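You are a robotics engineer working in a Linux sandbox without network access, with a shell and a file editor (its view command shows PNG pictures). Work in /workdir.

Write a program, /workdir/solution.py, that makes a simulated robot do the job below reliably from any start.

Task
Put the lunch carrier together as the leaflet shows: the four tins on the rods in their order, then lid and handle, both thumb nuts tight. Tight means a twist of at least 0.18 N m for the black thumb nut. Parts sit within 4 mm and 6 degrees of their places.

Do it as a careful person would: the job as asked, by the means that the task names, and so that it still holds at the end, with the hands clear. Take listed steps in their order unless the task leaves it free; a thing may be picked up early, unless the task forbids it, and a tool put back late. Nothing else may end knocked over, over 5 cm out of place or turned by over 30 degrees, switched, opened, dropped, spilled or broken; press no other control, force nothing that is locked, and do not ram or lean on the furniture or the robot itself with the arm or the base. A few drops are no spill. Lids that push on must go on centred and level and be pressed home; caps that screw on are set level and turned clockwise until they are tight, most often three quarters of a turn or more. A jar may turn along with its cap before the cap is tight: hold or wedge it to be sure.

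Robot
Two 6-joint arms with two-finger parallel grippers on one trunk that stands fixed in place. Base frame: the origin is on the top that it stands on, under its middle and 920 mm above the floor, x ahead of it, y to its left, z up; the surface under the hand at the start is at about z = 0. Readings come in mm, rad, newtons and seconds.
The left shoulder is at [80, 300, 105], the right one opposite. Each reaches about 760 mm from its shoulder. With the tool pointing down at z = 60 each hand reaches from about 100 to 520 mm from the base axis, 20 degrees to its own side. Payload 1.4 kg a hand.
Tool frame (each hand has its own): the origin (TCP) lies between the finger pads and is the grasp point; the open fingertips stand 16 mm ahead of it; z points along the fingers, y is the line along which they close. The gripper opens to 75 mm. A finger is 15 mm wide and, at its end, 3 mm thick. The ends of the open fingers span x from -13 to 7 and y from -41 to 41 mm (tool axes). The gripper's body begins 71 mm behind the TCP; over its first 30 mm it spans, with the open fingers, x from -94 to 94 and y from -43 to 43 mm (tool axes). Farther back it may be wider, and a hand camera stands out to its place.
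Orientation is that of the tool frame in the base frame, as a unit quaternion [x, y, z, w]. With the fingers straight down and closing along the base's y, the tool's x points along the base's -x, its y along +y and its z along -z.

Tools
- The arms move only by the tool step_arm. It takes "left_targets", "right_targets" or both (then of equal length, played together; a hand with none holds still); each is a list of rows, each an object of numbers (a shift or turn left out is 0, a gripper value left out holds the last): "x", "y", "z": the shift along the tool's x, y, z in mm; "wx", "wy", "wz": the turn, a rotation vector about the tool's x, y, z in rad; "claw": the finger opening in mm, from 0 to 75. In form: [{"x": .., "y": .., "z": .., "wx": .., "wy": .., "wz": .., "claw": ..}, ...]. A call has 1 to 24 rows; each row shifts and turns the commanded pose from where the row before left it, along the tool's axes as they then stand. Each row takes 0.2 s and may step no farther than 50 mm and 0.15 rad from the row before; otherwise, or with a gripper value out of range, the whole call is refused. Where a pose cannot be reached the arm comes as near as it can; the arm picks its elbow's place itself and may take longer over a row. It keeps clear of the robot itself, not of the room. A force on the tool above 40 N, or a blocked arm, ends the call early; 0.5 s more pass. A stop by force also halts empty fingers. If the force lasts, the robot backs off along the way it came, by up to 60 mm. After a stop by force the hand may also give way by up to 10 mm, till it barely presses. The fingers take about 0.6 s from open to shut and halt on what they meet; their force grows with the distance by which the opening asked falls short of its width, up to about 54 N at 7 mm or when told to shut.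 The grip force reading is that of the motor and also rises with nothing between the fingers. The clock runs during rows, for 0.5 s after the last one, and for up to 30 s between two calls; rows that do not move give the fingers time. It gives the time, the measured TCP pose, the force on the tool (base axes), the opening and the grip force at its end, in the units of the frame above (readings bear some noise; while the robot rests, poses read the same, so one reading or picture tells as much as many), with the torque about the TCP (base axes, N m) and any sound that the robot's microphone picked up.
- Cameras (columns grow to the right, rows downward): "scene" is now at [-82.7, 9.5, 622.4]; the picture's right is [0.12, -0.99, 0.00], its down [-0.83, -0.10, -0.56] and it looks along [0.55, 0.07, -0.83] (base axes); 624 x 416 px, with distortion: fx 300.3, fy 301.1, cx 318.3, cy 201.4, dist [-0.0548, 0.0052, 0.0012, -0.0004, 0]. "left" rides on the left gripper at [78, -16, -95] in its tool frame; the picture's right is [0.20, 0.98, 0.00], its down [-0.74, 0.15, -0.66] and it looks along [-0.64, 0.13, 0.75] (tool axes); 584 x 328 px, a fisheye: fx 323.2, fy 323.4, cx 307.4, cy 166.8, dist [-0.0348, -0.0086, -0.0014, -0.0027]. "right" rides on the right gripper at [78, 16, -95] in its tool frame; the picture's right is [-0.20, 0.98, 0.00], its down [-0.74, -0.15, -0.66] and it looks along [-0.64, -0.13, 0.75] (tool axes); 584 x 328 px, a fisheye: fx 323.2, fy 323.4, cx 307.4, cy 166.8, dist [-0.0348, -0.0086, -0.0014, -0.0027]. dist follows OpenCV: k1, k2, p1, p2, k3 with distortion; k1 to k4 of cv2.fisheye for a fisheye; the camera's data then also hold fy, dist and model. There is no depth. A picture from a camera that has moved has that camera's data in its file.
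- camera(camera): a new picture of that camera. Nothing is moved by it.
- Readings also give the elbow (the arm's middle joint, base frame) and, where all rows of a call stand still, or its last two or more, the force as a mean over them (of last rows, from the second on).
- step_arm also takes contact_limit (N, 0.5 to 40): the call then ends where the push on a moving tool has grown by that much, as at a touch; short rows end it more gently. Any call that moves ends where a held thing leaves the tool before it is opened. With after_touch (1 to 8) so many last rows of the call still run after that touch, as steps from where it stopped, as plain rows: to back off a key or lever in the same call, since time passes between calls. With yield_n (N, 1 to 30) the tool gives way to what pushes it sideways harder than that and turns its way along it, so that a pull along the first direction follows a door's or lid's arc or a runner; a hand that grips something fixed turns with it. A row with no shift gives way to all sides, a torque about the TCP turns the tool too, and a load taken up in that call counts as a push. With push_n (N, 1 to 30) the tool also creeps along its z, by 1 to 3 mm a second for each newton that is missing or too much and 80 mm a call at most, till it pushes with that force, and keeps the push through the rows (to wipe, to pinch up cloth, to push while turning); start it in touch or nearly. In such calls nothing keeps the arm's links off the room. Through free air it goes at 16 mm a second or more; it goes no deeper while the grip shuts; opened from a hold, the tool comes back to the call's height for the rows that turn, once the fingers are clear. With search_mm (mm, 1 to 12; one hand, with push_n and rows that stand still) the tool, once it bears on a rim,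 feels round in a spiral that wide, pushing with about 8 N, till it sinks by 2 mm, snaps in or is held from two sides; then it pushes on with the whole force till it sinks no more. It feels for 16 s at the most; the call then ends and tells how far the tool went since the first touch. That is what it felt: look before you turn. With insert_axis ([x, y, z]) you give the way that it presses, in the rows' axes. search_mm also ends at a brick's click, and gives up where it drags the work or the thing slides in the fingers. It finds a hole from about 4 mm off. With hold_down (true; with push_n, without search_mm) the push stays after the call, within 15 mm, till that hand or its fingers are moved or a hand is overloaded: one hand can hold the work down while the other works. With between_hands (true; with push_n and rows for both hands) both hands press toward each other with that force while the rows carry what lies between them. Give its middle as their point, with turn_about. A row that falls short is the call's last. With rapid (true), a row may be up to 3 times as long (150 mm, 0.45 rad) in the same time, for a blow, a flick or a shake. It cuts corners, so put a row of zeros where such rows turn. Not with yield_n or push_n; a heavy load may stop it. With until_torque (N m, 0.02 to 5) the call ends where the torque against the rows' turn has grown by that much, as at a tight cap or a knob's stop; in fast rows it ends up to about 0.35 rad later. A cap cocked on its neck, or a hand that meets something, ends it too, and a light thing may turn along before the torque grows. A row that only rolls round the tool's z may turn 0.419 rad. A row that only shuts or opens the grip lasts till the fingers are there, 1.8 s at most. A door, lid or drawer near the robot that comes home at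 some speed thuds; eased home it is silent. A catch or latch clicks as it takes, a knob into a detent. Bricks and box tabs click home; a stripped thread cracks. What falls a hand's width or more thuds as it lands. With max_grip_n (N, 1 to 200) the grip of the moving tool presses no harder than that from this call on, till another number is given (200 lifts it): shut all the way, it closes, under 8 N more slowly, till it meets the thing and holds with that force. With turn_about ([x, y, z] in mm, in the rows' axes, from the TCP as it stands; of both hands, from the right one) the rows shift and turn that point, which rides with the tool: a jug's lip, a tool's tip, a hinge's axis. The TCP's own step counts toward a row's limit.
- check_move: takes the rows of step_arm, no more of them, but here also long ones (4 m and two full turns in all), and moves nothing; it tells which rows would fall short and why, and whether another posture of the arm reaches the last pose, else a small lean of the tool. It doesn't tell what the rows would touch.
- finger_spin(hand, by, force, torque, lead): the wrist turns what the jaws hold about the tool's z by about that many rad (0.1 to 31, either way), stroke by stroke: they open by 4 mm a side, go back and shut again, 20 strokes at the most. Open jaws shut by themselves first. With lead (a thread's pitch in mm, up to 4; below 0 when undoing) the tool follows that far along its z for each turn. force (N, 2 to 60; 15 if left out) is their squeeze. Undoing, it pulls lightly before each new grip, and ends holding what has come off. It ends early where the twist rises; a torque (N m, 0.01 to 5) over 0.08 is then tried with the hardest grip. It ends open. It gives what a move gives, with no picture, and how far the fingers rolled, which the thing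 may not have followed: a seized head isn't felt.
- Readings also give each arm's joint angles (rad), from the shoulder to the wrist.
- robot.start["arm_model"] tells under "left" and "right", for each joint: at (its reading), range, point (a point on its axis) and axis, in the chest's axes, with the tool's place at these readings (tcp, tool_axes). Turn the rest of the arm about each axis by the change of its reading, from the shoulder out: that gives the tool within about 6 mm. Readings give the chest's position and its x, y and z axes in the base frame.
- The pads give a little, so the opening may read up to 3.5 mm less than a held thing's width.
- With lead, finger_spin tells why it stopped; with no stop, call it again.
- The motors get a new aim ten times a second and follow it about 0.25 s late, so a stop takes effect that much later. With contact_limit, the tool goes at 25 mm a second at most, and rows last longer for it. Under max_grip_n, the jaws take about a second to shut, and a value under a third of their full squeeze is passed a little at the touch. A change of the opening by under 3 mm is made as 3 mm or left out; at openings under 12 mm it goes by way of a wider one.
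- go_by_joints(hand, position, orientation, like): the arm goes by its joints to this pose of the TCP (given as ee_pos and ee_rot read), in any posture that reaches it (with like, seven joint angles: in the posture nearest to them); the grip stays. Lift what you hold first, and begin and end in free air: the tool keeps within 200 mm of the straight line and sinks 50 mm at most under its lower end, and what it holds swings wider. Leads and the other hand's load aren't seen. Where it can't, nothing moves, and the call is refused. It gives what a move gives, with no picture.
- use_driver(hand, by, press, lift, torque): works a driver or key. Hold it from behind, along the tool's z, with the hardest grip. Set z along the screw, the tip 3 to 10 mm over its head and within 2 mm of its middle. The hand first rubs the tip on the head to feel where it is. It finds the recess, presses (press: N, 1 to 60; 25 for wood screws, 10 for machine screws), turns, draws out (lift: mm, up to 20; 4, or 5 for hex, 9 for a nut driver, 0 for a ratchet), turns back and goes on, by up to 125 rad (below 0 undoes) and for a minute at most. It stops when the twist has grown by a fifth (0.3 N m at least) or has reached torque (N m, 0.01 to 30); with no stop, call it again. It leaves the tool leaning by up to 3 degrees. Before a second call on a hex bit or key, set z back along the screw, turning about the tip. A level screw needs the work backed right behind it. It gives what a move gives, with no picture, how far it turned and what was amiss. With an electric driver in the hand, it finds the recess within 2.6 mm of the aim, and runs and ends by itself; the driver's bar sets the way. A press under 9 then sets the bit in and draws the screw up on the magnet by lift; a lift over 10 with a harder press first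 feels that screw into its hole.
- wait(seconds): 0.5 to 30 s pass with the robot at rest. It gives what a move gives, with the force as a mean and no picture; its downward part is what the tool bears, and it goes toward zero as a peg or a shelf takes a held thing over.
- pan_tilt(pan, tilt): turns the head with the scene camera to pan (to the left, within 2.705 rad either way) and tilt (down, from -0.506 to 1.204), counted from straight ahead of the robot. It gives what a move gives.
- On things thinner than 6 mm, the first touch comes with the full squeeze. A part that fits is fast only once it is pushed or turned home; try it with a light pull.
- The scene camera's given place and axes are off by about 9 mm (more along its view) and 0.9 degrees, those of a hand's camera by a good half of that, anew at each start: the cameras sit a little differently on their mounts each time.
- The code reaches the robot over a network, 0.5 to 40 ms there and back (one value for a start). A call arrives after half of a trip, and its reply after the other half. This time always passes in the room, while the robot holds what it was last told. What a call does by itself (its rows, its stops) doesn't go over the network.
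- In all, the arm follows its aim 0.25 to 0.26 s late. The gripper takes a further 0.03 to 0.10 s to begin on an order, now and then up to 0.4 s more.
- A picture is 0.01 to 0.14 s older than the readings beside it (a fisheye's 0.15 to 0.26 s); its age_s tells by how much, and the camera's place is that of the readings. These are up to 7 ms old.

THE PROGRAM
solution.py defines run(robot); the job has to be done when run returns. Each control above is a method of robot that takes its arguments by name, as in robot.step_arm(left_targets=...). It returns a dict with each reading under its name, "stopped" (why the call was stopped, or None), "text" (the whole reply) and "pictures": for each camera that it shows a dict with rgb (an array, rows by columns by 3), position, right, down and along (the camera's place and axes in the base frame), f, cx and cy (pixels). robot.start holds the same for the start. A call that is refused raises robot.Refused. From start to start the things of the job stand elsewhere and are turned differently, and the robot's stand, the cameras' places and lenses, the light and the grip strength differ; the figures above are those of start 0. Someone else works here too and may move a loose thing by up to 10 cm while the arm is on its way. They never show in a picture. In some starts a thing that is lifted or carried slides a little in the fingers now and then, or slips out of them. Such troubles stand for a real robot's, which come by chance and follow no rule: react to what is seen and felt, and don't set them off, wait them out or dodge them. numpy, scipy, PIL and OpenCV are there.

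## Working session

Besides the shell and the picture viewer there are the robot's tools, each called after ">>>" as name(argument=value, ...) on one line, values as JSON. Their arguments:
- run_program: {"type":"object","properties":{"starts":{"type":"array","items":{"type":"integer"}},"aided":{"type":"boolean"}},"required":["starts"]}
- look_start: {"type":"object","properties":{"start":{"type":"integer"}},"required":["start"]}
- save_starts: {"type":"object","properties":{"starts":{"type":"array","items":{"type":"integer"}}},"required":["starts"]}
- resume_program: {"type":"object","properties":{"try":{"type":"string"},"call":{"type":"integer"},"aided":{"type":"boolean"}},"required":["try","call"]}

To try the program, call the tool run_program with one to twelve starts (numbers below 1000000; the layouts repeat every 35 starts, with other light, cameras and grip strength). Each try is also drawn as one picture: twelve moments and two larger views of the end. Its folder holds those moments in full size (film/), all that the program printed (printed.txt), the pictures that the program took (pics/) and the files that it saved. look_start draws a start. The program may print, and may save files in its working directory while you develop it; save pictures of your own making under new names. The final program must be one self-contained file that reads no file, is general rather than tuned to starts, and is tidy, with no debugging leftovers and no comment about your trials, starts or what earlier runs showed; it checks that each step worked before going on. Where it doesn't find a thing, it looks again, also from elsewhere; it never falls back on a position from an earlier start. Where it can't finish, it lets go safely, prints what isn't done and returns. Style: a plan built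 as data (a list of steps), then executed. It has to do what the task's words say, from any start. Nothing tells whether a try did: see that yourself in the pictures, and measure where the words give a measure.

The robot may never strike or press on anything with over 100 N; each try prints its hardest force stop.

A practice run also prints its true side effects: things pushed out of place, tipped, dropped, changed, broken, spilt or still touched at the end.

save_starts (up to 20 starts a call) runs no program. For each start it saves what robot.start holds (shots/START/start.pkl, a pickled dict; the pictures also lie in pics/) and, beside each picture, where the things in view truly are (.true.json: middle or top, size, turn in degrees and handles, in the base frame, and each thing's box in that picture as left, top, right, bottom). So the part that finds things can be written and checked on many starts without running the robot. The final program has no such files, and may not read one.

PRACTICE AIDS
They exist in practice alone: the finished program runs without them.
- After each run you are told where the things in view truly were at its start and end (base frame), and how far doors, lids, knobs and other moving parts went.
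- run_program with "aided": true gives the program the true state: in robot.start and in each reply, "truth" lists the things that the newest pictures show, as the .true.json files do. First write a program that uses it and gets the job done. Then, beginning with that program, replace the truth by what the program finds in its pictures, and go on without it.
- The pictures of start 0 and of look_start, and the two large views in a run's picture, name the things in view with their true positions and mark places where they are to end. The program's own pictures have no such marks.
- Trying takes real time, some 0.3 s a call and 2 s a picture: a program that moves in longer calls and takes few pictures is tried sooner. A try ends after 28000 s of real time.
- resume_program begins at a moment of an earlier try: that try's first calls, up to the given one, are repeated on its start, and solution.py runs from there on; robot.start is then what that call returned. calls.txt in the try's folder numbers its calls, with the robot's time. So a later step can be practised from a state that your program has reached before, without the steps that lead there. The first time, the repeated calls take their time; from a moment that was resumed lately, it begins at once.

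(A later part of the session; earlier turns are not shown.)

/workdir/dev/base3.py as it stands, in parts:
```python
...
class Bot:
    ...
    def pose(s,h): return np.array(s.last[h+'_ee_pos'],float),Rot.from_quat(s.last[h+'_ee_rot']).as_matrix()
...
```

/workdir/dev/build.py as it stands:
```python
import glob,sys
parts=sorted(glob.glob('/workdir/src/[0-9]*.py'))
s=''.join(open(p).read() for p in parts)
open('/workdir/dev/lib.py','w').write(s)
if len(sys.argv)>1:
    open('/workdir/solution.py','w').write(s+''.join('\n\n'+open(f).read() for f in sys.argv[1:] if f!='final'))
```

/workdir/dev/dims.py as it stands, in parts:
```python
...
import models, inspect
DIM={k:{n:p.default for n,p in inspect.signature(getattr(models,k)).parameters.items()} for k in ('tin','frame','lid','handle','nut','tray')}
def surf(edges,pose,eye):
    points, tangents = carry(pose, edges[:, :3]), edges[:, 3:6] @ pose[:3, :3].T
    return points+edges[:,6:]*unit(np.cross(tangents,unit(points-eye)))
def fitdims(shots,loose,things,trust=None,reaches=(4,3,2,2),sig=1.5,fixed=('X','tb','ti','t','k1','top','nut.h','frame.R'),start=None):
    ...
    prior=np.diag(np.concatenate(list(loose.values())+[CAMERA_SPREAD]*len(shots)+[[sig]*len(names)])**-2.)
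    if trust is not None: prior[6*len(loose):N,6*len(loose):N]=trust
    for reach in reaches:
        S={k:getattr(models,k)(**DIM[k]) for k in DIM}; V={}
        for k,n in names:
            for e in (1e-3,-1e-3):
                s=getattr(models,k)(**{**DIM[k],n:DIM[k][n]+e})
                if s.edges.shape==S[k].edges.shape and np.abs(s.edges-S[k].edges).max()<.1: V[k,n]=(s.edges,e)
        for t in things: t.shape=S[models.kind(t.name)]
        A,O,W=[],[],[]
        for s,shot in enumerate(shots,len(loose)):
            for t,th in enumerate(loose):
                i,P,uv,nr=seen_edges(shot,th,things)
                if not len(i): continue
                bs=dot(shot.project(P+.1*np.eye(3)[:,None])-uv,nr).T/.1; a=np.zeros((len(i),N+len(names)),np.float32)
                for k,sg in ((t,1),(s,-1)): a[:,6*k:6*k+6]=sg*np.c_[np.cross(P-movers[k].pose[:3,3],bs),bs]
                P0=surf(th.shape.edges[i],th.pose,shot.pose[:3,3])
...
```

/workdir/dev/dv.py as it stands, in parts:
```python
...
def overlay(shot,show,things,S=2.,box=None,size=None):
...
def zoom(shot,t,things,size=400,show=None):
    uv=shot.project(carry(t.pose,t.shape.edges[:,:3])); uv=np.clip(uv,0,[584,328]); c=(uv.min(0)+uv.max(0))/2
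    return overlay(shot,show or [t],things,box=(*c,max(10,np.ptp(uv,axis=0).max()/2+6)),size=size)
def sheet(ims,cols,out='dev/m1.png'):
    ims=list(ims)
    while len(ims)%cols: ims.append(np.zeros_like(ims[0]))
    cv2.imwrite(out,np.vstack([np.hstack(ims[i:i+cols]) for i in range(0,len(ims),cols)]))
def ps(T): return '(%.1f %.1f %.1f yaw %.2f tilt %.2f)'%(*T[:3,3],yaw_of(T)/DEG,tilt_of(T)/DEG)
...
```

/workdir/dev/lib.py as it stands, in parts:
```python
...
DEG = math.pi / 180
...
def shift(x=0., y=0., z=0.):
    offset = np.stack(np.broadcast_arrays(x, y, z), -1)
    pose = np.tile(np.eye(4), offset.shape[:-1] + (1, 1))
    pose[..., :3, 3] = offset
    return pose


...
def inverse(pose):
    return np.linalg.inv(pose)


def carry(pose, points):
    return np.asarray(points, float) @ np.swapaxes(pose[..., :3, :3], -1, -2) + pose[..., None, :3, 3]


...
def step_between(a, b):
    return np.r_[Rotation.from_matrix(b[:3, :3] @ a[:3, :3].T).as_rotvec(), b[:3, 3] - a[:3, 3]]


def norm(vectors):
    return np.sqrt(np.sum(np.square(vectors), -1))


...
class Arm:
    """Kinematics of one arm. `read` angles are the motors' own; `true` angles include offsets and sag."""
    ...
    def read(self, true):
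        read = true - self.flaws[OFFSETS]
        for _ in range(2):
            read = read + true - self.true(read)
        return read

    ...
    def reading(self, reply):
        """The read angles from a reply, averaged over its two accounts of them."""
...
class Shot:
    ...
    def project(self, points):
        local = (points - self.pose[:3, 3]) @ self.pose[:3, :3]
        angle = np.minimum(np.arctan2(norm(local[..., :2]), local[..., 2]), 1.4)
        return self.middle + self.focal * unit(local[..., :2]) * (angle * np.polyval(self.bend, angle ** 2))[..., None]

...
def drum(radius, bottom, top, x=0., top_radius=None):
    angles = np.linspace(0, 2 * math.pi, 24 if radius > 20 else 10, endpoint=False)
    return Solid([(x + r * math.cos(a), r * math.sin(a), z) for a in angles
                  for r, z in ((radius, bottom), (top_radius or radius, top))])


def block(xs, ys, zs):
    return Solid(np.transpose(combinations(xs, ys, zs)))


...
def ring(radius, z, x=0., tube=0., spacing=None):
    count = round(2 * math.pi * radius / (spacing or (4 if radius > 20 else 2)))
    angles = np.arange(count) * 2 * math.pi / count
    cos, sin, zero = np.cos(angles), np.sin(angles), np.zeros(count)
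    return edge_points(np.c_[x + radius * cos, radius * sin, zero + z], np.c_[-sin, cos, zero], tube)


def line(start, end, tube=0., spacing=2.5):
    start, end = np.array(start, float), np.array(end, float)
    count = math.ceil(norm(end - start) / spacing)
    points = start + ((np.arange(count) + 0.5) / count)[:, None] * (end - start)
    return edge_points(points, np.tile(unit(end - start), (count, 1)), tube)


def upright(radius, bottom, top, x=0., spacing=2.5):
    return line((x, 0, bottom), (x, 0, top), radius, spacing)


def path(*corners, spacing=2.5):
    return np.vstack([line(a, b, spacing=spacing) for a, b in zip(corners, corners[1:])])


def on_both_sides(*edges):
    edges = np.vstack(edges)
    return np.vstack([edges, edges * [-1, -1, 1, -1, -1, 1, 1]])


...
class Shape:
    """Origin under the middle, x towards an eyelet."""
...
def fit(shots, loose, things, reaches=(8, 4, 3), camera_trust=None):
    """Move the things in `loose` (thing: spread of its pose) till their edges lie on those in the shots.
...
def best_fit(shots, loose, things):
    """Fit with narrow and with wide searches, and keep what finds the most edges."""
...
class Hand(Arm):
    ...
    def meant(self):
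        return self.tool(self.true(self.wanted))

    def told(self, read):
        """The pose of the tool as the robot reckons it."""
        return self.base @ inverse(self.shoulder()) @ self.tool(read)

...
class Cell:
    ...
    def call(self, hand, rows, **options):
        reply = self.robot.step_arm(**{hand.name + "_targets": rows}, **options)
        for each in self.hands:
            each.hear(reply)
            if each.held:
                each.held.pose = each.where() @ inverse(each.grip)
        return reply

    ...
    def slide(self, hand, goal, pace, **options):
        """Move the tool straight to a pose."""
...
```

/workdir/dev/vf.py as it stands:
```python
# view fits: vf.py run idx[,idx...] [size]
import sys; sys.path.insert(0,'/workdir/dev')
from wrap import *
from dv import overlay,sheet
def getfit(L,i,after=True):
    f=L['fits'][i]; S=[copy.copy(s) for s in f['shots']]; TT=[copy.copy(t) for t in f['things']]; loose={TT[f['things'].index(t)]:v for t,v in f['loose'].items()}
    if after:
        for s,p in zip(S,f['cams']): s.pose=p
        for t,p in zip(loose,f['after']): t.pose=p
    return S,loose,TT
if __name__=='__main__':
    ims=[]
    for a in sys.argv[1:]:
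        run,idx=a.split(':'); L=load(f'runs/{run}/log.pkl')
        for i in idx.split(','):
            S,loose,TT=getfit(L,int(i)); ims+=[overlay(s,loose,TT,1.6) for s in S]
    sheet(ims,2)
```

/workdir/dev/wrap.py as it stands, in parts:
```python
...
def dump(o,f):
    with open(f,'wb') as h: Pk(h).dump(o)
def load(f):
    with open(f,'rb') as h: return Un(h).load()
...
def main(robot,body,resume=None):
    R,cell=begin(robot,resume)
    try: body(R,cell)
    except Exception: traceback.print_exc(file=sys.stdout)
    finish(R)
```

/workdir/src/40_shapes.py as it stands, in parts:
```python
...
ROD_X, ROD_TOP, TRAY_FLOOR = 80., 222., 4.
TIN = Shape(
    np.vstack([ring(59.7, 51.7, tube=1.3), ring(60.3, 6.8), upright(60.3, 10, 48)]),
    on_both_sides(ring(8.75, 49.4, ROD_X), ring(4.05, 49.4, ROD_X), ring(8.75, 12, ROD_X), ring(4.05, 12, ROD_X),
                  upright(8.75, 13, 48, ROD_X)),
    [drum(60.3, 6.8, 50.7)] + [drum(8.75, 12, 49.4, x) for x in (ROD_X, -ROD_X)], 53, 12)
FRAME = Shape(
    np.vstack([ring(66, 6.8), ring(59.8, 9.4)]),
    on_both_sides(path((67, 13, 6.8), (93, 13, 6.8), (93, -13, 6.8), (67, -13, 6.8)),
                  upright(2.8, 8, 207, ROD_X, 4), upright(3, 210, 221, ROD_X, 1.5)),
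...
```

View /workdir/dev/m1.png

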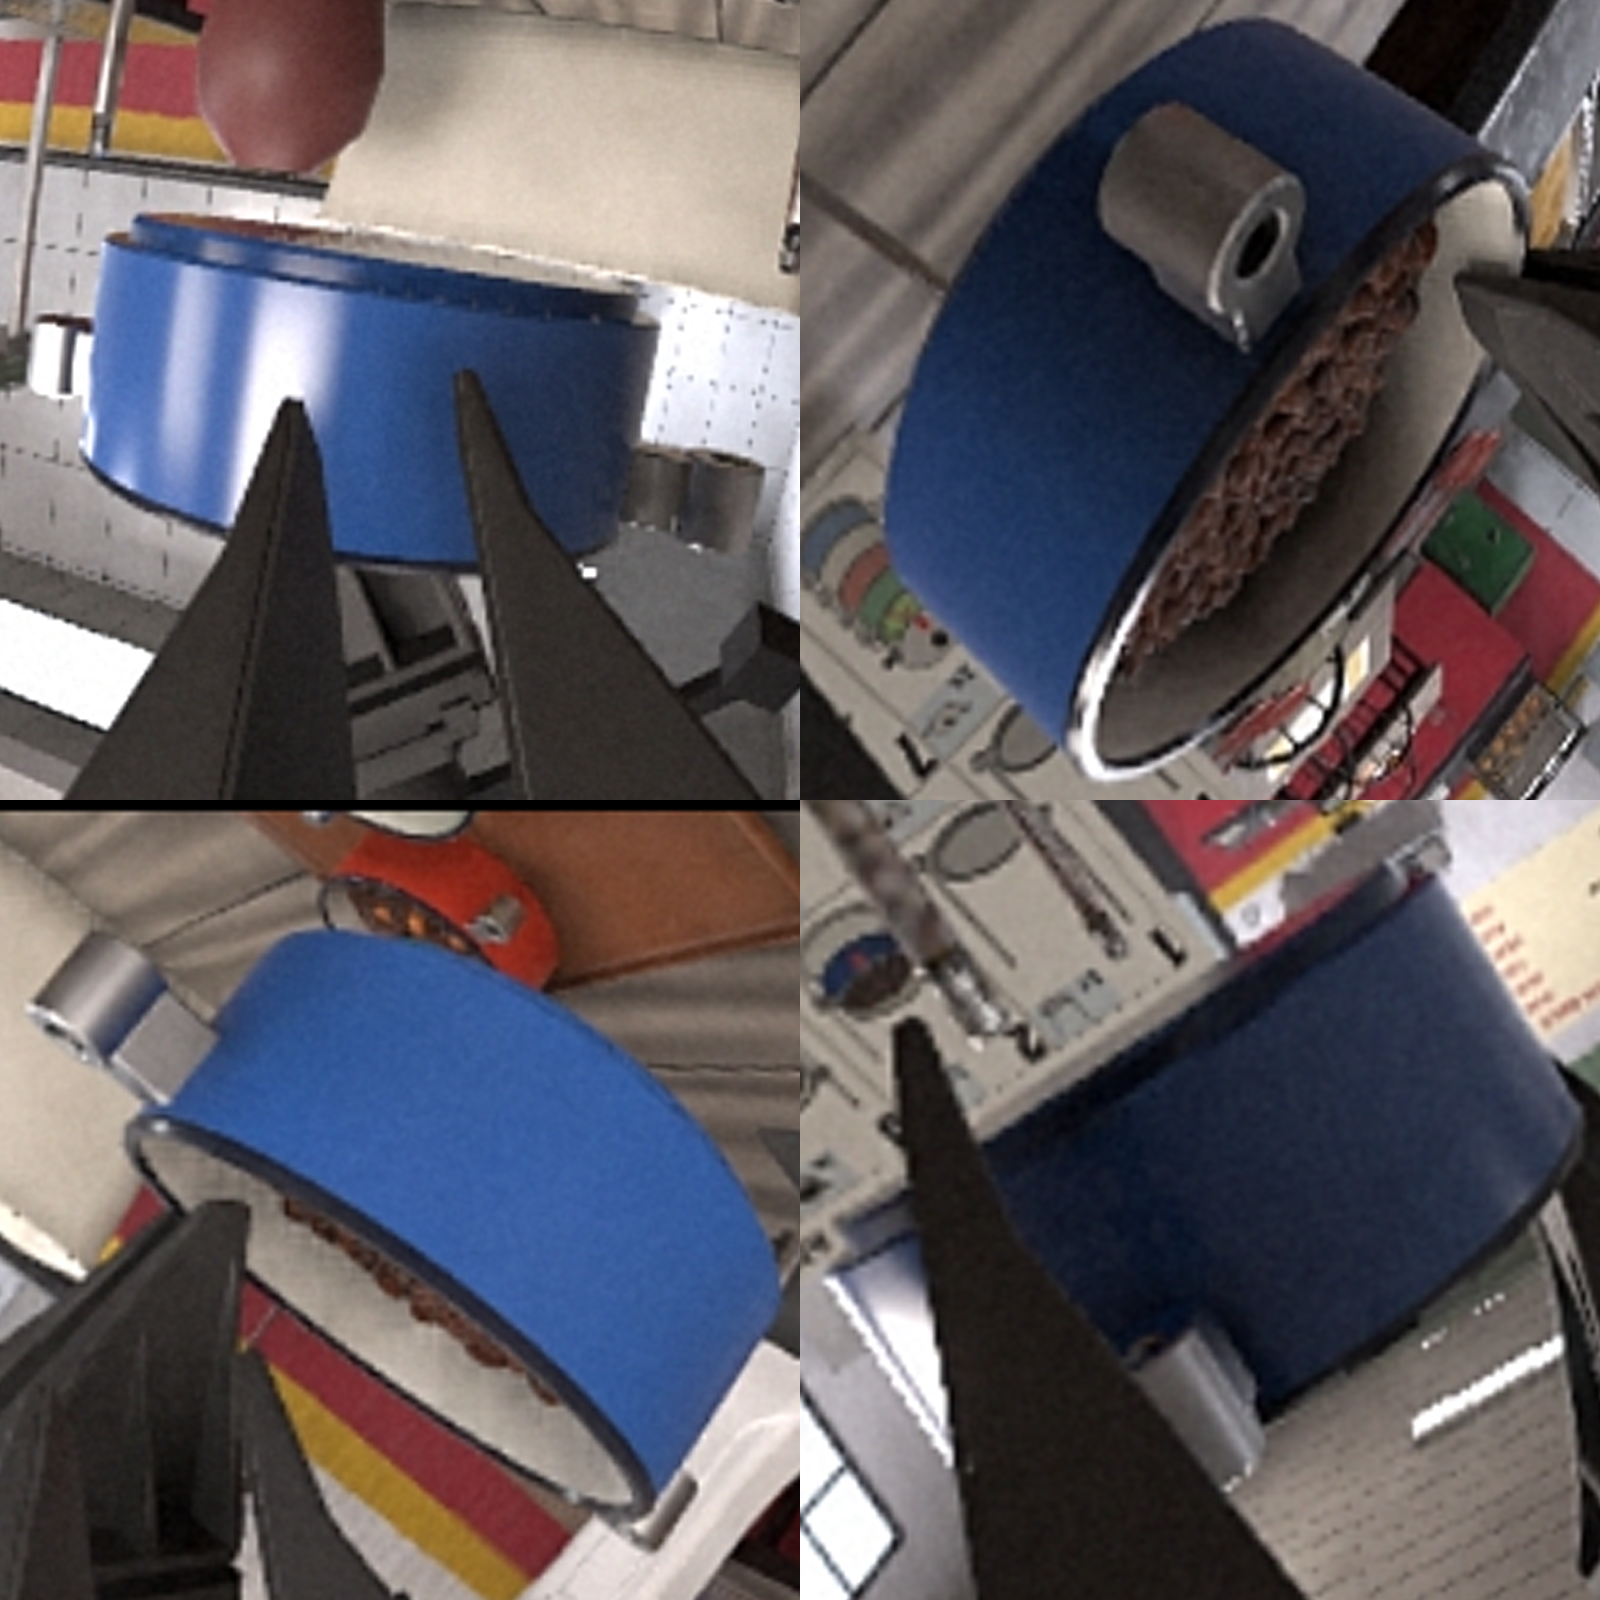

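```bash
cd /workdir && cat > dev/models.py <<'E'
from lib import *
def tin(R=60.,Rb=59.7,zb=51.2,tb=1.3,z0=6.,Rf=56.,zf=0.,so=8.8,si=4.,s0=31.,s1=49.,bw=6.,b0=31.,b1=49.,X=80.):
    return Shape(np.vstack([ring(Rb,zb,tube=tb),ring(R,z0),upright(R,z0+3,48),ring(Rf,zf)]),
      on_both_sides(ring(so,s1,X),ring(si,s1,X),ring(so,s0,X),ring(si,s0,X),upright(so,s0+1,s1-1,X,1.5),*[line((62,g*bw,z),(72,g*bw,z),spacing=2) for g in (1,-1) for z in (b0,b1)]),
      [drum(R,z0,zb-1),drum(Rf,zf,z0)]+[drum(so,s0,s1,x) for x in (X,-X)]+[block((-74,74),(-bw,bw),(b0,b1))],52,s0)
def frame(R=66.,h=6.8,tw=13.,tl=93.,rr=2.8,rt=3.,zt=210.,top=221.,X=80.,Ri=59.8,zi=9.4,ti=0.):
    return Shape(np.vstack([ring(R,h),ring(Ri,zi,tube=ti)]),
      on_both_sides(path((67,tw,h),(tl,tw,h),(tl,-tw,h),(67,-tw,h)),upright(rr,8,zt-2,X,4),upright(rt,zt+1,top,X,1.5)),
      [drum(R,0,h),block((-tl,tl),(-tw,tw),(0,h))]+[drum(2.8,h,222,x) for x in (X,-X)],222)
def lid(R=62.,z=9.5,kr=10.5,k0=21.5,k1=31.,so=8.8,si=4.,s0=7.,s1=15.,bw=6.,bz=14.,X=80.):
    return Shape(np.vstack([ring(R,z),ring(kr,k1),ring(kr,k0),upright(kr,k0+1,k1-1)]),
      on_both_sides(ring(so,s1,X),ring(si,s1,X),ring(so,s0,X),line((63,bw,bz),(72,bw,bz)),line((63,-bw,bz),(72,-bw,bz))),
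      [drum(R,z-1,16,top_radius=20),drum(kr,16,k1)]+[drum(so,s0,s1,x) for x in (X,-X)],31,s0)
def handle(gr=9.7,gz=53.,sx=40.,sw=12.,top=63.,fz=6.,so=11.8,si=4.,s1=7.,X=80.):
    return Shape(np.vstack([line((-30,0,gz),(30,0,gz),gr)]),
      on_both_sides(ring(so,s1,X),ring(si,s1,X),path((74,sw,fz),(sx,sw,fz),(sx,sw,top),(sx,-sw,top),(sx,-sw,fz),(74,-sw,fz))),
      [block((-sx,sx),(-gr*.7,gr*.7),(gz-gr*.7,gz+gr*.7))]+[block((g*(sx-1),g*(sx+1)),(-sw,sw),(0,top)) for g in (1,-1)],63,0)
def nut(R=13.5,h=18.,R0=9.,z0=8.5,zb=0.):
    return Shape(np.vstack([ring(R,h),ring(R,z0),ring(R0,zb)]),np.vstack([upright(R,z0+1,h-1,spacing=1.5),upright(R0,1,z0-1,spacing=1.5)]),[drum(R,z0,h),drum(R0,0,z0)],18)
def kind(n): return 'tray' if 'tray' in n else n.split()[-1]
E
python3 - <<'E'
s=open('/workdir/dev/dims.py').read()
s=s[:s.index("if __name__")].replace(",'nut','tray')}",",'nut')}").replace("for t in things: t.shape=S[models.kind(t.name)]","for t in things: t.shape=S.get(models.kind(t.name),t.shape)")
s=s.replace("def surf(edges,pose,eye):","def surf(edges,pose,eye):")
open('/workdir/dev/dims.py','w').write(s)
E
cat > dev/t20.py <<'E'
from vf import *
import dims, models
from dv import zoom
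L=load('runs/011_start5/log.pkl'); S,loose,TT=getfit(L,2,False); t,F=list(loose)
t.shape=models.tin(); st=[m.pose for m in list(loose)+S]
best_fit(S,loose,TT); print(ps(t.pose),t.support,ps(F.pose),F.support)
dims.fitdims(S,loose,TT,start=st,fixed=('X','tb','ti','top','frame.R','zf','h','tw','tl','rr','rt','zt','Ri','zi'))
fit(S,loose,TT,(2,2)); print(ps(t.pose),t.support,t.spread,ps(F.pose),F.support)
for s,p in zip(S,st[2:]): print(step_between(p,s.pose)*[57,57,57,1,1,1])
sheet([zoom(s,t,TT,640,[t,F]) for s in S],3)
E
python3 dev/t20.py
```

```text
(371.4 81.9 235.9 yaw -2.00 tilt 0.80) (np.float64(0.6296318661992297), np.float64(0.5252673972966668)) (365.4 84.7 0.3 yaw 172.97 tilt 0.00) (np.float64(0.8496803846508082), np.float64(0.7526774887103435))
   tin R=59.02 Rb=60.32 zb=50.72 z0=4.35 Rf=53.42? so=9.00 si=3.86 s0=30.63 s1=47.98 bw=5.29 b0=31.04? b1=47.48
(371.3 82.0 236.5 yaw -1.80 tilt 0.75) (np.float64(0.6797329361015804), np.float64(0.5776565812366834)) [0.   0.   0.   0.41 0.4  0.36] (365.4 84.4 0.4 yaw 172.90 tilt 0.00) (np.float64(0.8496299928550464), np.float64(0.7498533078652507))
[ 0.12 -0.02 -0.07  0.77 -1.42 -0.73]
[-0.05  0.06  0.08  0.63 -0.13  0.14]
[-0.12 -0.01  0.11 -0.95  1.37  0.93]
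[ 0.03 -0.   -0.11 -0.48  0.53 -0.07]
[-0.04  0.02 -0.09 -0.15 -0.34 -0.47]
```

View /workdir/dev/m1.png

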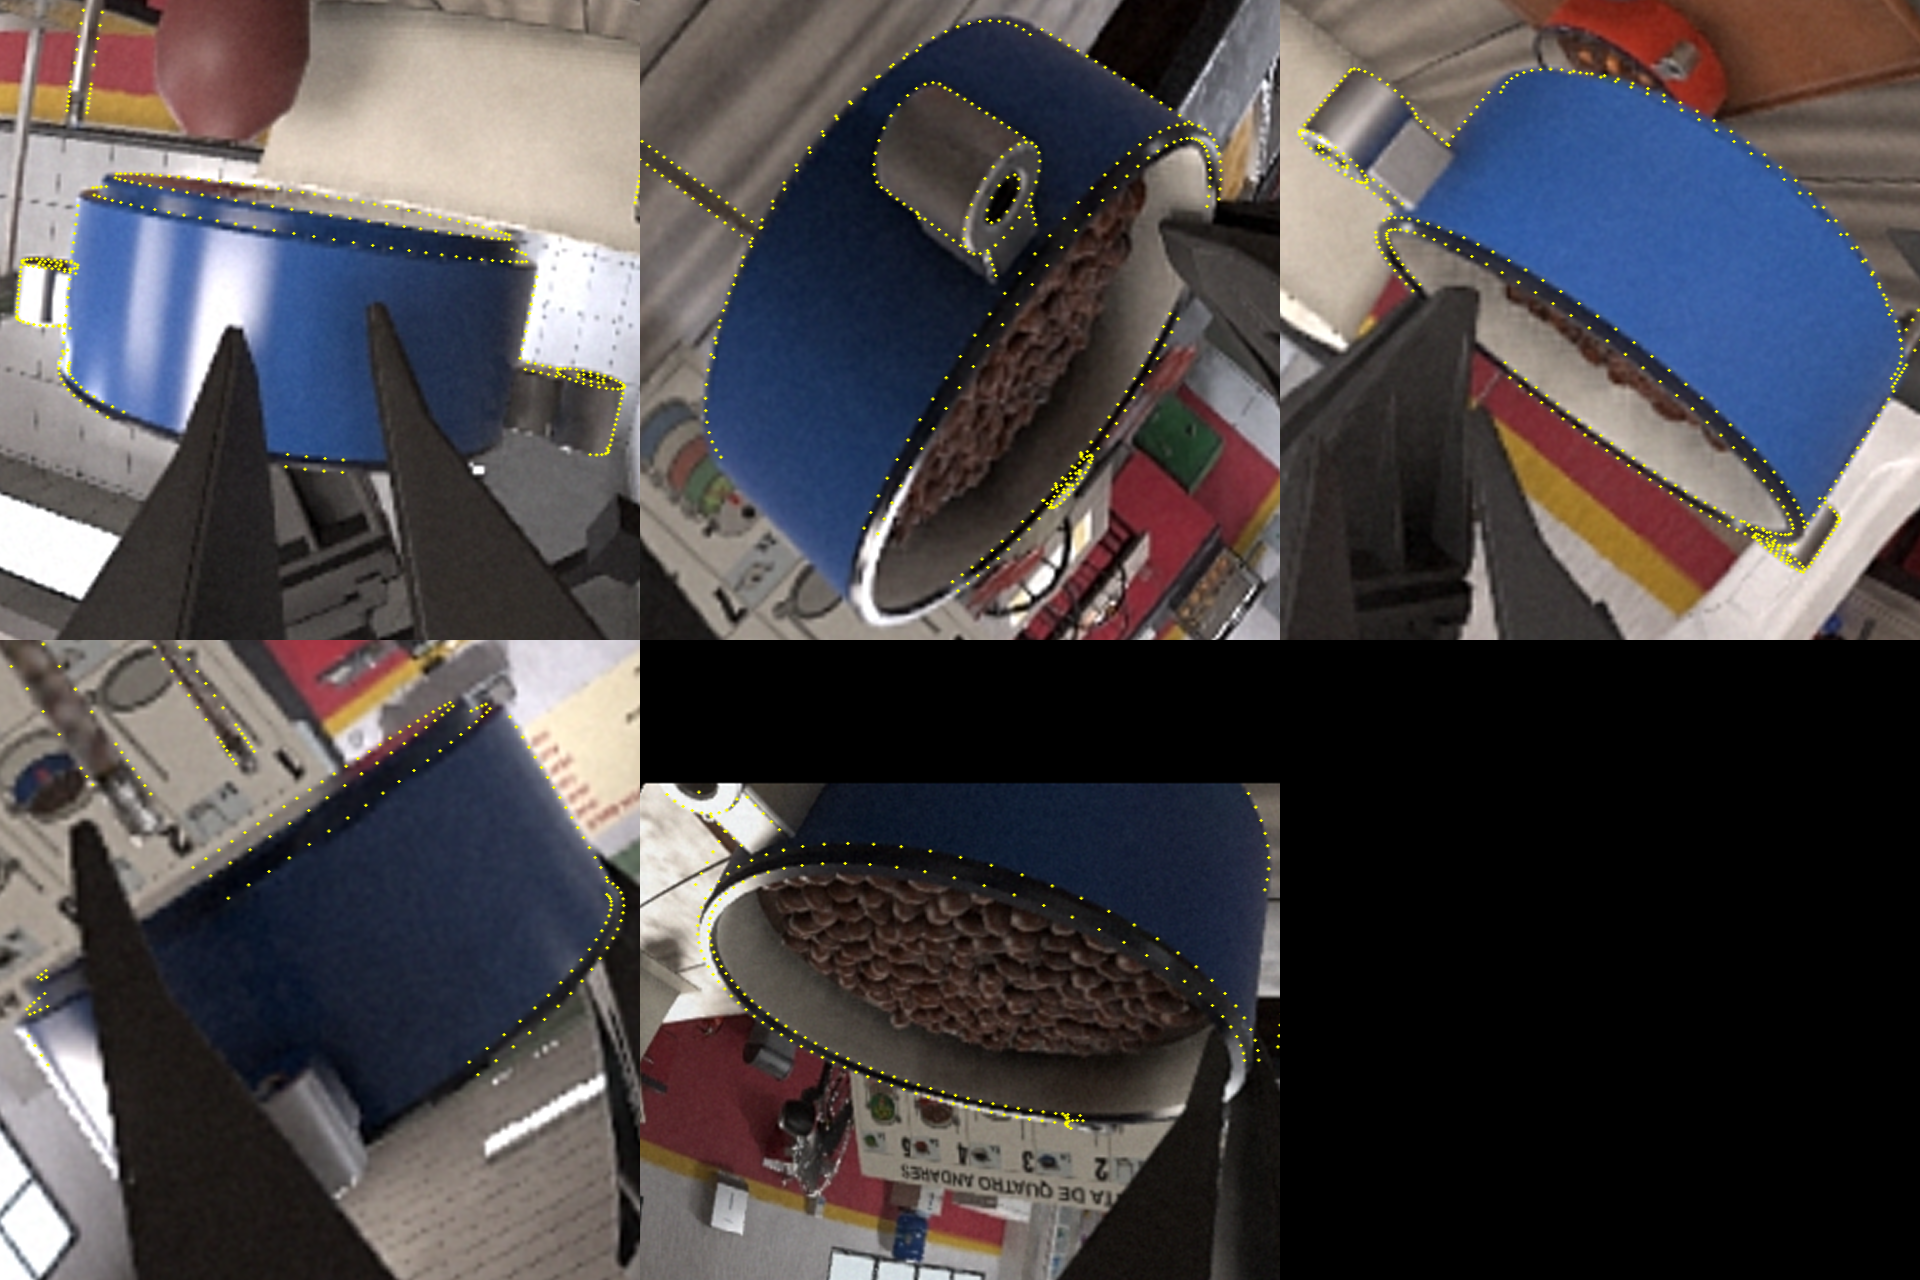

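```bash
cd /workdir && cat > dev/jl.py <<'E'
# joint log: jl.py run from to [hand]
from wrap import *
L=load(f'runs/{sys.argv[1]}/log.pkl')['log']; a,b=int(sys.argv[2]),int(sys.argv[3]); hn=sys.argv[4] if len(sys.argv)>4 else 'left'; A=Arm(hn); q0=None
for n,name,kw,r,st in L:
    if a<=n<=b and hn+'_targets' in kw:
        q=A.reading(r); aim,w,hd,lead,held=st[hn]
        if q0 is None: q0=q; a0=aim
        print(n,'%2d'%kw[hn+'_targets'],'daim',(aim-a0)/DEG,'dq',(q-q0)/DEG,'aim-q',(aim-q)/DEG,'w-q',(w-q)/DEG,'F',np.array(r[hn+'_force'])); q0=q; a0=aim
E
python3 dev/jl.py 011_start5 64 101 | tr -s ' '
```

```text
65 14 daim [0. 0. 0. 0. 0. 0.] dq [0. 0. 0. 0. 0. 0.] aim-q [-0.12 0.92 -1.36 0.1 0.58 -0.53] w-q [ 0.13 0.67 -1.11 0.75 -0.07 0.12] F [-7.5 -0.6 -2.5]
67 9 daim [ 2.27 1.16 3.93 -5.95 -1.64 3.54] dq [ 2.28 2.13 2.21 -5.29 -0.45 2.89] aim-q [-0.13 -0.05 0.36 -0.56 -0.6 0.12] w-q [-0.38 -0.3 0.11 0.09 0.05 -0.53] F [-4. -1.1 -0.1]
69 9 daim [ 2.09 1.97 2.42 -5.4 -0.53 2.18] dq [ 1.92 1.48 2.73 -5.55 -0.43 2.17] aim-q [ 0.04 0.44 0.04 -0.41 -0.7 0.13] w-q [-0.21 0.19 -0.21 0.24 -0.05 -0.52] F [ 0.1 -0.7 2.8]
70 2 daim [0. 0. 0. 0. 0. 0.] dq [ 0. 0.01 0.03 0.01 -0. 0.06] aim-q [ 0.04 0.42 0.01 -0.43 -0.7 0.07] w-q [-0.21 0.17 -0.24 0.22 -0.05 -0.58] F [-0.2 0.4 2.3]
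71 2 daim [-0.71 0.17 -0.74 1.52 -0.05 -1.88] dq [-0.43 0.34 -0.76 0.73 -0.24 -0.91] aim-q [-0.25 0.26 0.03 0.37 -0.52 -0.9 ] w-q [ 0.21 -0.16 0.52 -0.51 0.19 0.33] F [-5.9 -0.9 -1. ]
72 2 daim [ 0.71 -0.66 1.02 -1.81 1.49 1.63] dq [ 0.66 -0.08 0.5 -0.35 0.18 0.55] aim-q [-0.2 -0.33 0.56 -1.09 0.79 0.18] w-q [-0.45 -0.09 0.02 -0.15 0. -0.22] F [7.6 1.6 0. ]
73 2 daim [-0.95 -0.09 0.02 -0.15 0. -1.52] dq [-0.82 -0.24 0.37 -0.92 0.12 -0.27] aim-q [-0.33 -0.18 0.21 -0.32 0.67 -1.07] w-q [ 0.37 0.15 -0.34 0.76 -0.11 0.05] F [7.2 2. 0.5]
74 2 daim [ 0.87 0.65 -0.84 2.06 -1.41 0.05] dq [ 0.73 0.25 -0.87 1.6 -0.16 -0.22] aim-q [-0.19 0.22 0.23 0.13 -0.59 -0.8 ] w-q [-0.36 -0.1 0.52 -0.84 0.04 0.27] F [-7.2 -3. -1.3]
75 2 daim [0. 0. 0. 0. 0. 0.] dq [-0.1 -0.06 0.06 -0.39 -0.39 -0.49] aim-q [-0.08 0.28 0.17 0.52 -0.2 -0.31] w-q [-0.25 -0.04 0.46 -0.46 0.43 0.76] F [1.4 0.2 2. ]
76 8 daim [-0.82 -1.61 -8.25 8.92 0.03 1.61] dq [-0.61 -0.85 -7.6 10.33 0.03 1.8 ] aim-q [-0.29 -0.48 -0.48 -0.89 -0.2 -0.49] w-q [ 0.4 -0.2 -0.71 -1.02 0.38 -0.99] F [-0.5 0.1 -7.8]
77 2 daim [-0. 0. 0. 0. 0. 0.] dq [ 0. -0. -0.03 0.03 0. 0. ] aim-q [-0.29 -0.48 -0.45 -0.92 -0.2 -0.49] w-q [ 0.4 -0.2 -0.68 -1.05 0.38 -0.99] F [ 1. 0.2 -7.8]
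78 2 daim [ 0.9 -0.2 -0.68 -2.35 1.68 -2.29] dq [ 0.93 -0.34 -0.52 -1.14 0.34 -1.11] aim-q [-0.32 -0.34 -0.62 -2.13 1.14 -1.67] w-q [-0.53 0.14 -0.17 0.09 0.05 0.12] F [ 1.2 -1. -6.7]
79 2 daim [-1.03 0.64 -0.17 0.09 0.05 1.42] dq [-1.22 0.46 -0.45 -0.16 0.44 0.24] aim-q [-0.13 -0.15 -0.34 -1.89 0.75 -0.49] w-q [ 0.69 -0.32 0.28 0.24 -0.39 -0.12] F [-9.5 -2.1 -7.3]
80 2 daim [ 1.19 -0.82 0.78 1.54 -1.69 -1.42] dq [ 1.13 -0.16 0.12 1.1 -0.43 -0.65] aim-q [-0.08 -0.81 0.32 -1.44 -0.51 -1.27] w-q [-0.45 -0.15 0.16 -0.85 0.03 0.52] F [ 0.3 0.1 -5.4]
81 2 daim [-0.95 -0.15 0.16 -2.15 0.03 1.82] dq [-0.72 -0.3 0.67 -1.43 -0.21 0.96] aim-q [-0.31 -0.66 -0.19 -2.16 -0.26 -0.41] w-q [ 0.27 0.14 -0.51 0.58 0.25 -0.44] F [ 1.9 0.9 -5.4]
82 24 daim [-43.71 -13.82 -24.86 24.41 -25.91 51.8 ] dq [-18.18 -17.41 -4.25 8.28 -15.65 36.33] aim-q [-25.83 2.93 -20.8 13.96 -10.53 15.07] w-q [-25.53 3.09 -20.11 14.82 -11.56 16.78] F [ 1. 0.1 -7.2]
83 23 daim [0. 0. 0. 0. 0. 0.] dq [-25.89 3.31 -20.95 15.56 -10.05 16.16] aim-q [ 0.06 -0.38 0.15 -1.6 -0.47 -1.09] w-q [ 0.36 -0.21 0.84 -0.74 -1.51 0.62] F [ -5.7 4.1 -12.5]
84 2 daim [-0. 0. 0. 0. -0. -0.] dq [-0.03 0. -0.05 0.01 0.08 -0.07] aim-q [ 0.09 -0.38 0.2 -1.61 -0.56 -1.02] w-q [ 0.39 -0.21 0.89 -0.74 -1.59 0.69] F [ -5.1 4. -10.7]
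85 2 daim [ 0.89 -0.71 1.39 -2.04 -2.89 1.99] dq [ 0.89 -0.64 1.82 -1.34 -1.92 1.15] aim-q [ 0.09 -0.46 -0.23 -2.31 -1.52 -0.19] w-q [-0.5 0.42 -0.94 0.59 0.33 -0.47] F [ 2.2 -2.3 -0.2]
86 2 daim [-1. 0.92 -1.44 1.89 1.63 -1.77] dq [-0.82 0.98 -2.13 1.02 0.45 -0.69] aim-q [-0.09 -0.52 0.46 -1.44 -0.34 -1.27] w-q [ 0.32 -0.56 1.19 -0.43 -0.12 0.23] F [-0.5 0.8 -4. ]
87 2 daim [ 0.82 -1.06 1.69 -1.73 -1.42 1.53] dq [ 0.8 -0.83 1.6 -0.35 -0.47 0.59] aim-q [-0.07 -0.75 0.55 -2.82 -1.3 -0.33] w-q [-0.48 0.26 -0.41 -0.08 0.35 -0.37] F [ 5.4 -4. 2.6]
88 2 daim [-0.98 0.76 -0.91 -0.08 1.65 -1.67] dq [-0.84 0.53 -0.71 -0.12 0.56 -0.56] aim-q [-0.2 -0.51 0.36 -2.77 -0.21 -1.45] w-q [ 0.37 -0.26 0.31 0.05 -0.21 0.19] F [ -5.1 3.5 -11.9]
```

```bash
cd /workdir && python3 - <<'E'
s=open('src/40_shapes.py').read()
a=s.index('TIN = Shape('); b=s.index('FRAME = Shape(')
s=s[:a]+'''TIN = Shape(
    np.vstack([ring(60.2, 50.7, tube=1.3), ring(59.2, 4.5), ring(54, 0), upright(59.2, 8, 47)]),
    on_both_sides(ring(9, 48, ROD_X), ring(3.9, 48, ROD_X), ring(9, 30.4, ROD_X), ring(3.9, 30.4, ROD_X),
                  upright(9, 31.5, 47, ROD_X, 1.5),
                  *[line((62, y, z), (72, y, z), spacing=2) for y in (5.3, -5.3) for z in (31, 47.5)]),
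    [drum(59.2, 4.5, 50), drum(54, 0, 4.5), block((-74, 74), (-5.3, 5.3), (31, 47.5))]
    + [drum(9, 30.4, 48, x) for x in (ROD_X, -ROD_X)], 52, 30.4)
'''+s[b:]
open('src/40_shapes.py','w').write(s)
E
python3 dev/build.py
cat > solution.py <<'E'
import sys; sys.path.insert(0,'/workdir/dev')
from wrap import *
def body(R,cell):
    h,o=cell.hands; rng=np.random.default_rng(1); q0=h.now.copy(); data=[]
    cell.slide(h,shift(z=12)@h.meant(),4,still=1); q0=h.now.copy()
    for n in (1,3,6):
        for k in range(40):
            goal=q0+rng.normal(0,1,6)*[.3,.3,.3,.7,.7,.7]*DEG
            base=h.aim if k else h.aim; 
            if k==0 and n==1: off=h.aim-q0
            aim=goal+off; a0=h.aim; qa=h.now; rows=[]
            for a in np.linspace(h.aim,aim,n+1)[1:]:
                rows.append(dict(zip(("wx","wy","wz","x","y","z"),step_between(np.eye(4),inverse(h.told(h.aim))@h.told(a)).tolist()))); h.aim=a
            cell.call(h,rows+[{'x':0.}]*(k%2)); data.append((n,k%2,aim-a0,h.now-qa,aim-h.now))
    dump(data,'ident.pkl')
def run(robot): main(robot,body,('011_start5',101))
E
```

```text
(no output)
```

>>> resume_program(try="011_start5", call=101)

```text
start 5: the program ran to its end; ended at 202 s after 0 calls; force stops 0; side effects: lc bean is still touched; picture: runs/012_start5/film.png
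truly, at the start (base frame, mm): lunch carrier frame middle [355.0, 94.0, 111.0], turned -6.0 degrees; blue bean tin middle [500.0, 483.0, 30.0], turned -84.0 degrees; white rice tin middle [271.0, -277.0, 30.0], turned -102.0 degrees; red stew tin middle [284.0, 464.0, 30.0], turned -87.0 degrees; green salad tin middle [403.0, 344.0, 30.0], turned -85.0 degrees; lunch carrier lid middle [448.0, -306.0, 20.0], turned -96.0 degrees; carrying handle middle [460.0, -141.0, 36.0], turned -9.0 degrees; black thumb nut middle [324.0, -105.0, 13.0], turned 81.0 degrees; black thumb nut middle [265.0, -154.0, 13.0], turned 81.0 degrees; carrier parts tray middle [379.0, -234.0, 7.0], turned -99.0 degrees; food tin tray middle [398.0, 409.0, 7.0], turned -85.0 degrees; leaflet middle [780.0, -171.0, 133.0], turned -92.0 degrees
truly, at the end (base frame, mm): lunch carrier frame middle [355.0, 94.0, 111.0], turned -6.0 degrees; blue bean tin middle [362.0, 91.0, 259.0], turned 179.0 degrees; white rice tin middle [271.0, -277.0, 30.0], turned -102.0 degrees; red stew tin middle [284.0, 464.0, 30.0], turned -87.0 degrees; green salad tin middle [403.0, 344.0, 30.0], turned -85.0 degrees; lunch carrier lid middle [448.0, -306.0, 20.0], turned -96.0 degrees; carrying handle middle [460.0, -141.0, 36.0], turned -9.0 degrees; black thumb nut middle [324.0, -105.0, 13.0], turned 81.0 degrees; black thumb nut middle [265.0, -154.0, 13.0], turned 81.0 degrees; food tin tray middle [398.0, 409.0, 7.0], turned -85.0 degrees; carrier parts tray middle [379.0, -234.0, 7.0], turned -99.0 degrees
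ile "/workdir/dev/wrap.py", line 55, in main
    try: body(R,cell)
         ~~~~^^^^^^^^
  File "solution.py", line 5, in body
    cell.slide(h,shift(z=12)@h.meant(),4,still=1); q0=h.now.copy()
    ~~~~~~~~~~^^^^^^^^^^^^^^^^^^^^^^^^^^^^^^^^^^^
  File "/workdir/dev/lib.py", line 984, in slide
    raise Trouble("the %s arm can't reach there" % hand.name)
lib.Trouble: the left arm can't reach there
```

```bash
cd /workdir && sed -i 's/shift(z=12)@h.meant()/shift(-6,2,-18)@h.meant()/' solution.py && cat > dev/t21.py <<'E'
from vf import *
L=load('runs/011_start5/log.pkl'); S,loose,TT=getfit(L,2); t,F=list(loose); ims=[]
for s in S[:4]:
    for g in (80,-80):
        P=carry(F.pose,[[g,0,222],[g,0,212]]); uv=s.project(P); d=norm(P[0]-s.pose[:3,3])
        if 10<uv[0,0]<574 and 10<uv[0,1]<318:
            r=16*323/d; im=overlay(s,[],TT,box=(*uv[0],r),size=400)
            for u in uv: cv2.drawMarker(im,tuple(((u-uv[0])*200/r+200).astype(int)),(0,0,255),0,10)
            ims.append(im); print(d)
sheet(ims,4)
E
python3 dev/t21.py
```

```text
228.6711310689832
256.12869519541664
186.54436371650849
316.7229149255987
312.01818108597
172.99322267465672
331.2476702946588
```

>>> resume_program(try="011_start5", call=101)

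```text
start 5: the program ran to its end; ended at 361 s after 121 calls; force stops 0; side effects: lc bean is still touched; picture: runs/013_start5/film.png
truly, at the start (base frame, mm): lunch carrier frame middle [355.0, 94.0, 111.0], turned -6.0 degrees; blue bean tin middle [500.0, 483.0, 30.0], turned -84.0 degrees; white rice tin middle [271.0, -277.0, 30.0], turned -102.0 degrees; red stew tin middle [284.0, 464.0, 30.0], turned -87.0 degrees; green salad tin middle [403.0, 344.0, 30.0], turned -85.0 degrees; lunch carrier lid middle [448.0, -306.0, 20.0], turned -96.0 degrees; carrying handle middle [460.0, -141.0, 36.0], turned -9.0 degrees; black thumb nut middle [324.0, -105.0, 13.0], turned 81.0 degrees; black thumb nut middle [265.0, -154.0, 13.0], turned 81.0 degrees; carrier parts tray middle [379.0, -234.0, 7.0], turned -99.0 degrees; food tin tray middle [398.0, 409.0, 7.0], turned -85.0 degrees; leaflet middle [780.0, -171.0, 133.0], turned -92.0 degrees
truly, at the end (base frame, mm): lunch carrier frame middle [355.0, 94.0, 111.0], turned -6.0 degrees; blue bean tin middle [356.0, 98.0, 232.0], turned 176.0 degrees; white rice tin middle [271.0, -277.0, 30.0], turned -102.0 degrees; red stew tin middle [284.0, 464.0, 30.0], turned -87.0 degrees; green salad tin middle [403.0, 344.0, 30.0], turned -85.0 degrees; lunch carrier lid middle [448.0, -306.0, 20.0], turned -96.0 degrees; carrying handle middle [460.0, -141.0, 36.0], turned -9.0 degrees; black thumb nut middle [324.0, -105.0, 13.0], turned 81.0 degrees; black thumb nut middle [265.0, -154.0, 13.0], turned 81.0 degrees; food tin tray middle [398.0, 409.0, 7.0], turned -85.0 degrees; carrier parts tray middle [379.0, -234.0, 7.0], turned -99.0 degrees
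```

View /workdir/dev/m1.png

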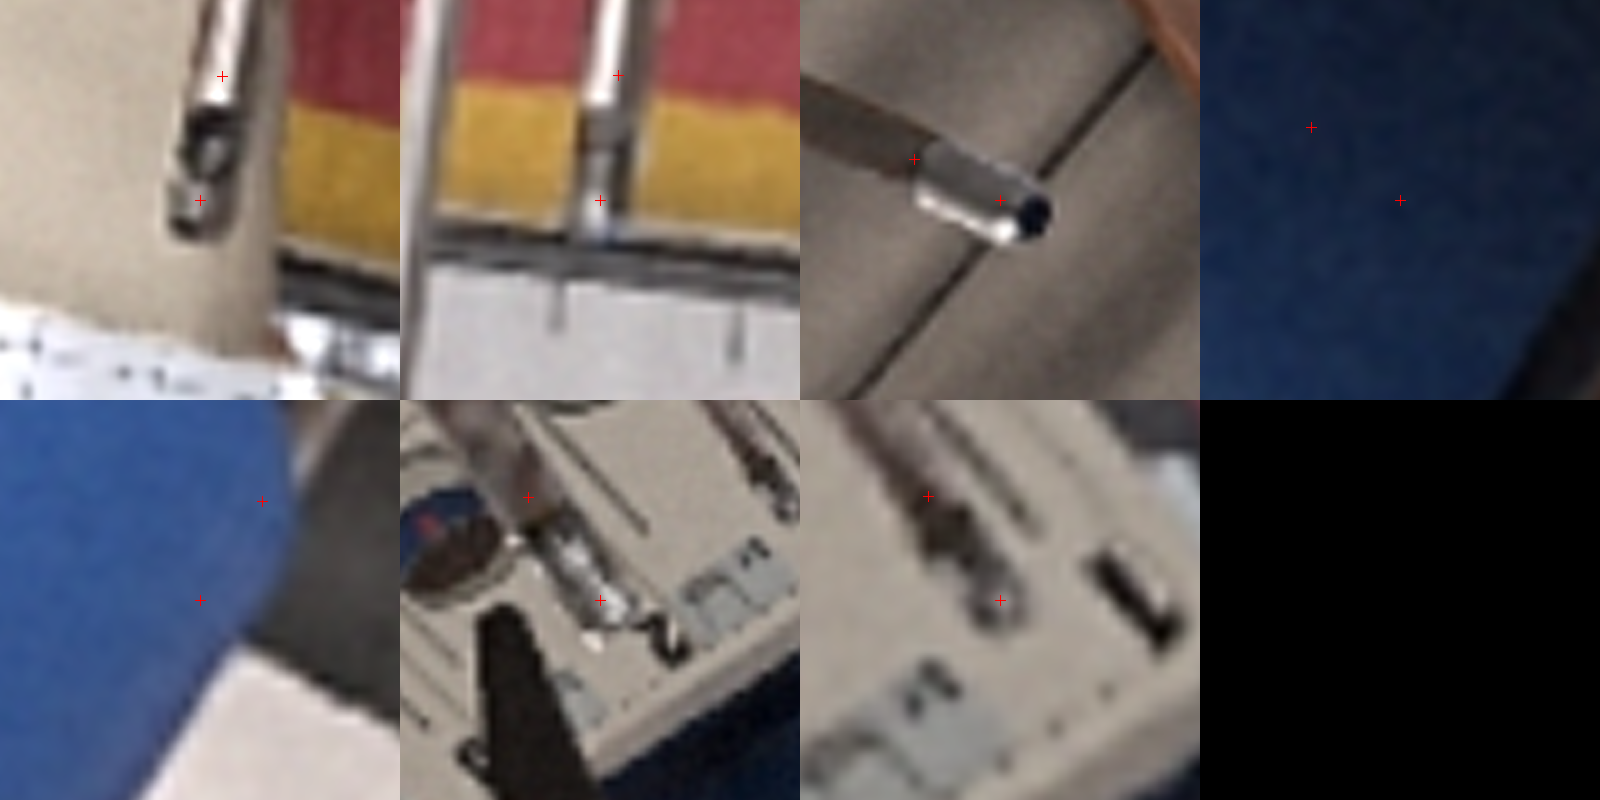

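```bash
cd /workdir && cat > dev/t22.py <<'E'
from wrap import *
import matplotlib; matplotlib.use('Agg'); import matplotlib.pyplot as plt
D=load('runs/013_start5/ident.pkl'); fig,ax=plt.subplots(3,6,figsize=(20,10))
for i,n in enumerate((1,3,6)):
    d=[x for x in D if x[0]==n]; dq=np.array([x[3] for x in d])/DEG; e=np.array([x[4] for x in d])/DEG; st=np.array([x[1] for x in d])
    for j in range(6): ax[i,j].scatter(dq[:,j],e[:,j],c=np.arange(len(d))); ax[i,j].set_title(f'rows {n} J{j+1}'); ax[i,j].grid()
plt.tight_layout(); plt.savefig('dev/m1.png',dpi=80)
E
python3 dev/t22.py
```

```text
Traceback (most recent call last):
  File "/workdir/dev/t22.py", line 2, in <module>
    import matplotlib; matplotlib.use('Agg'); import matplotlib.pyplot as plt
    ^^^^^^^^^^^^^^^^^
ModuleNotFoundError: No module named 'matplotlib'
```

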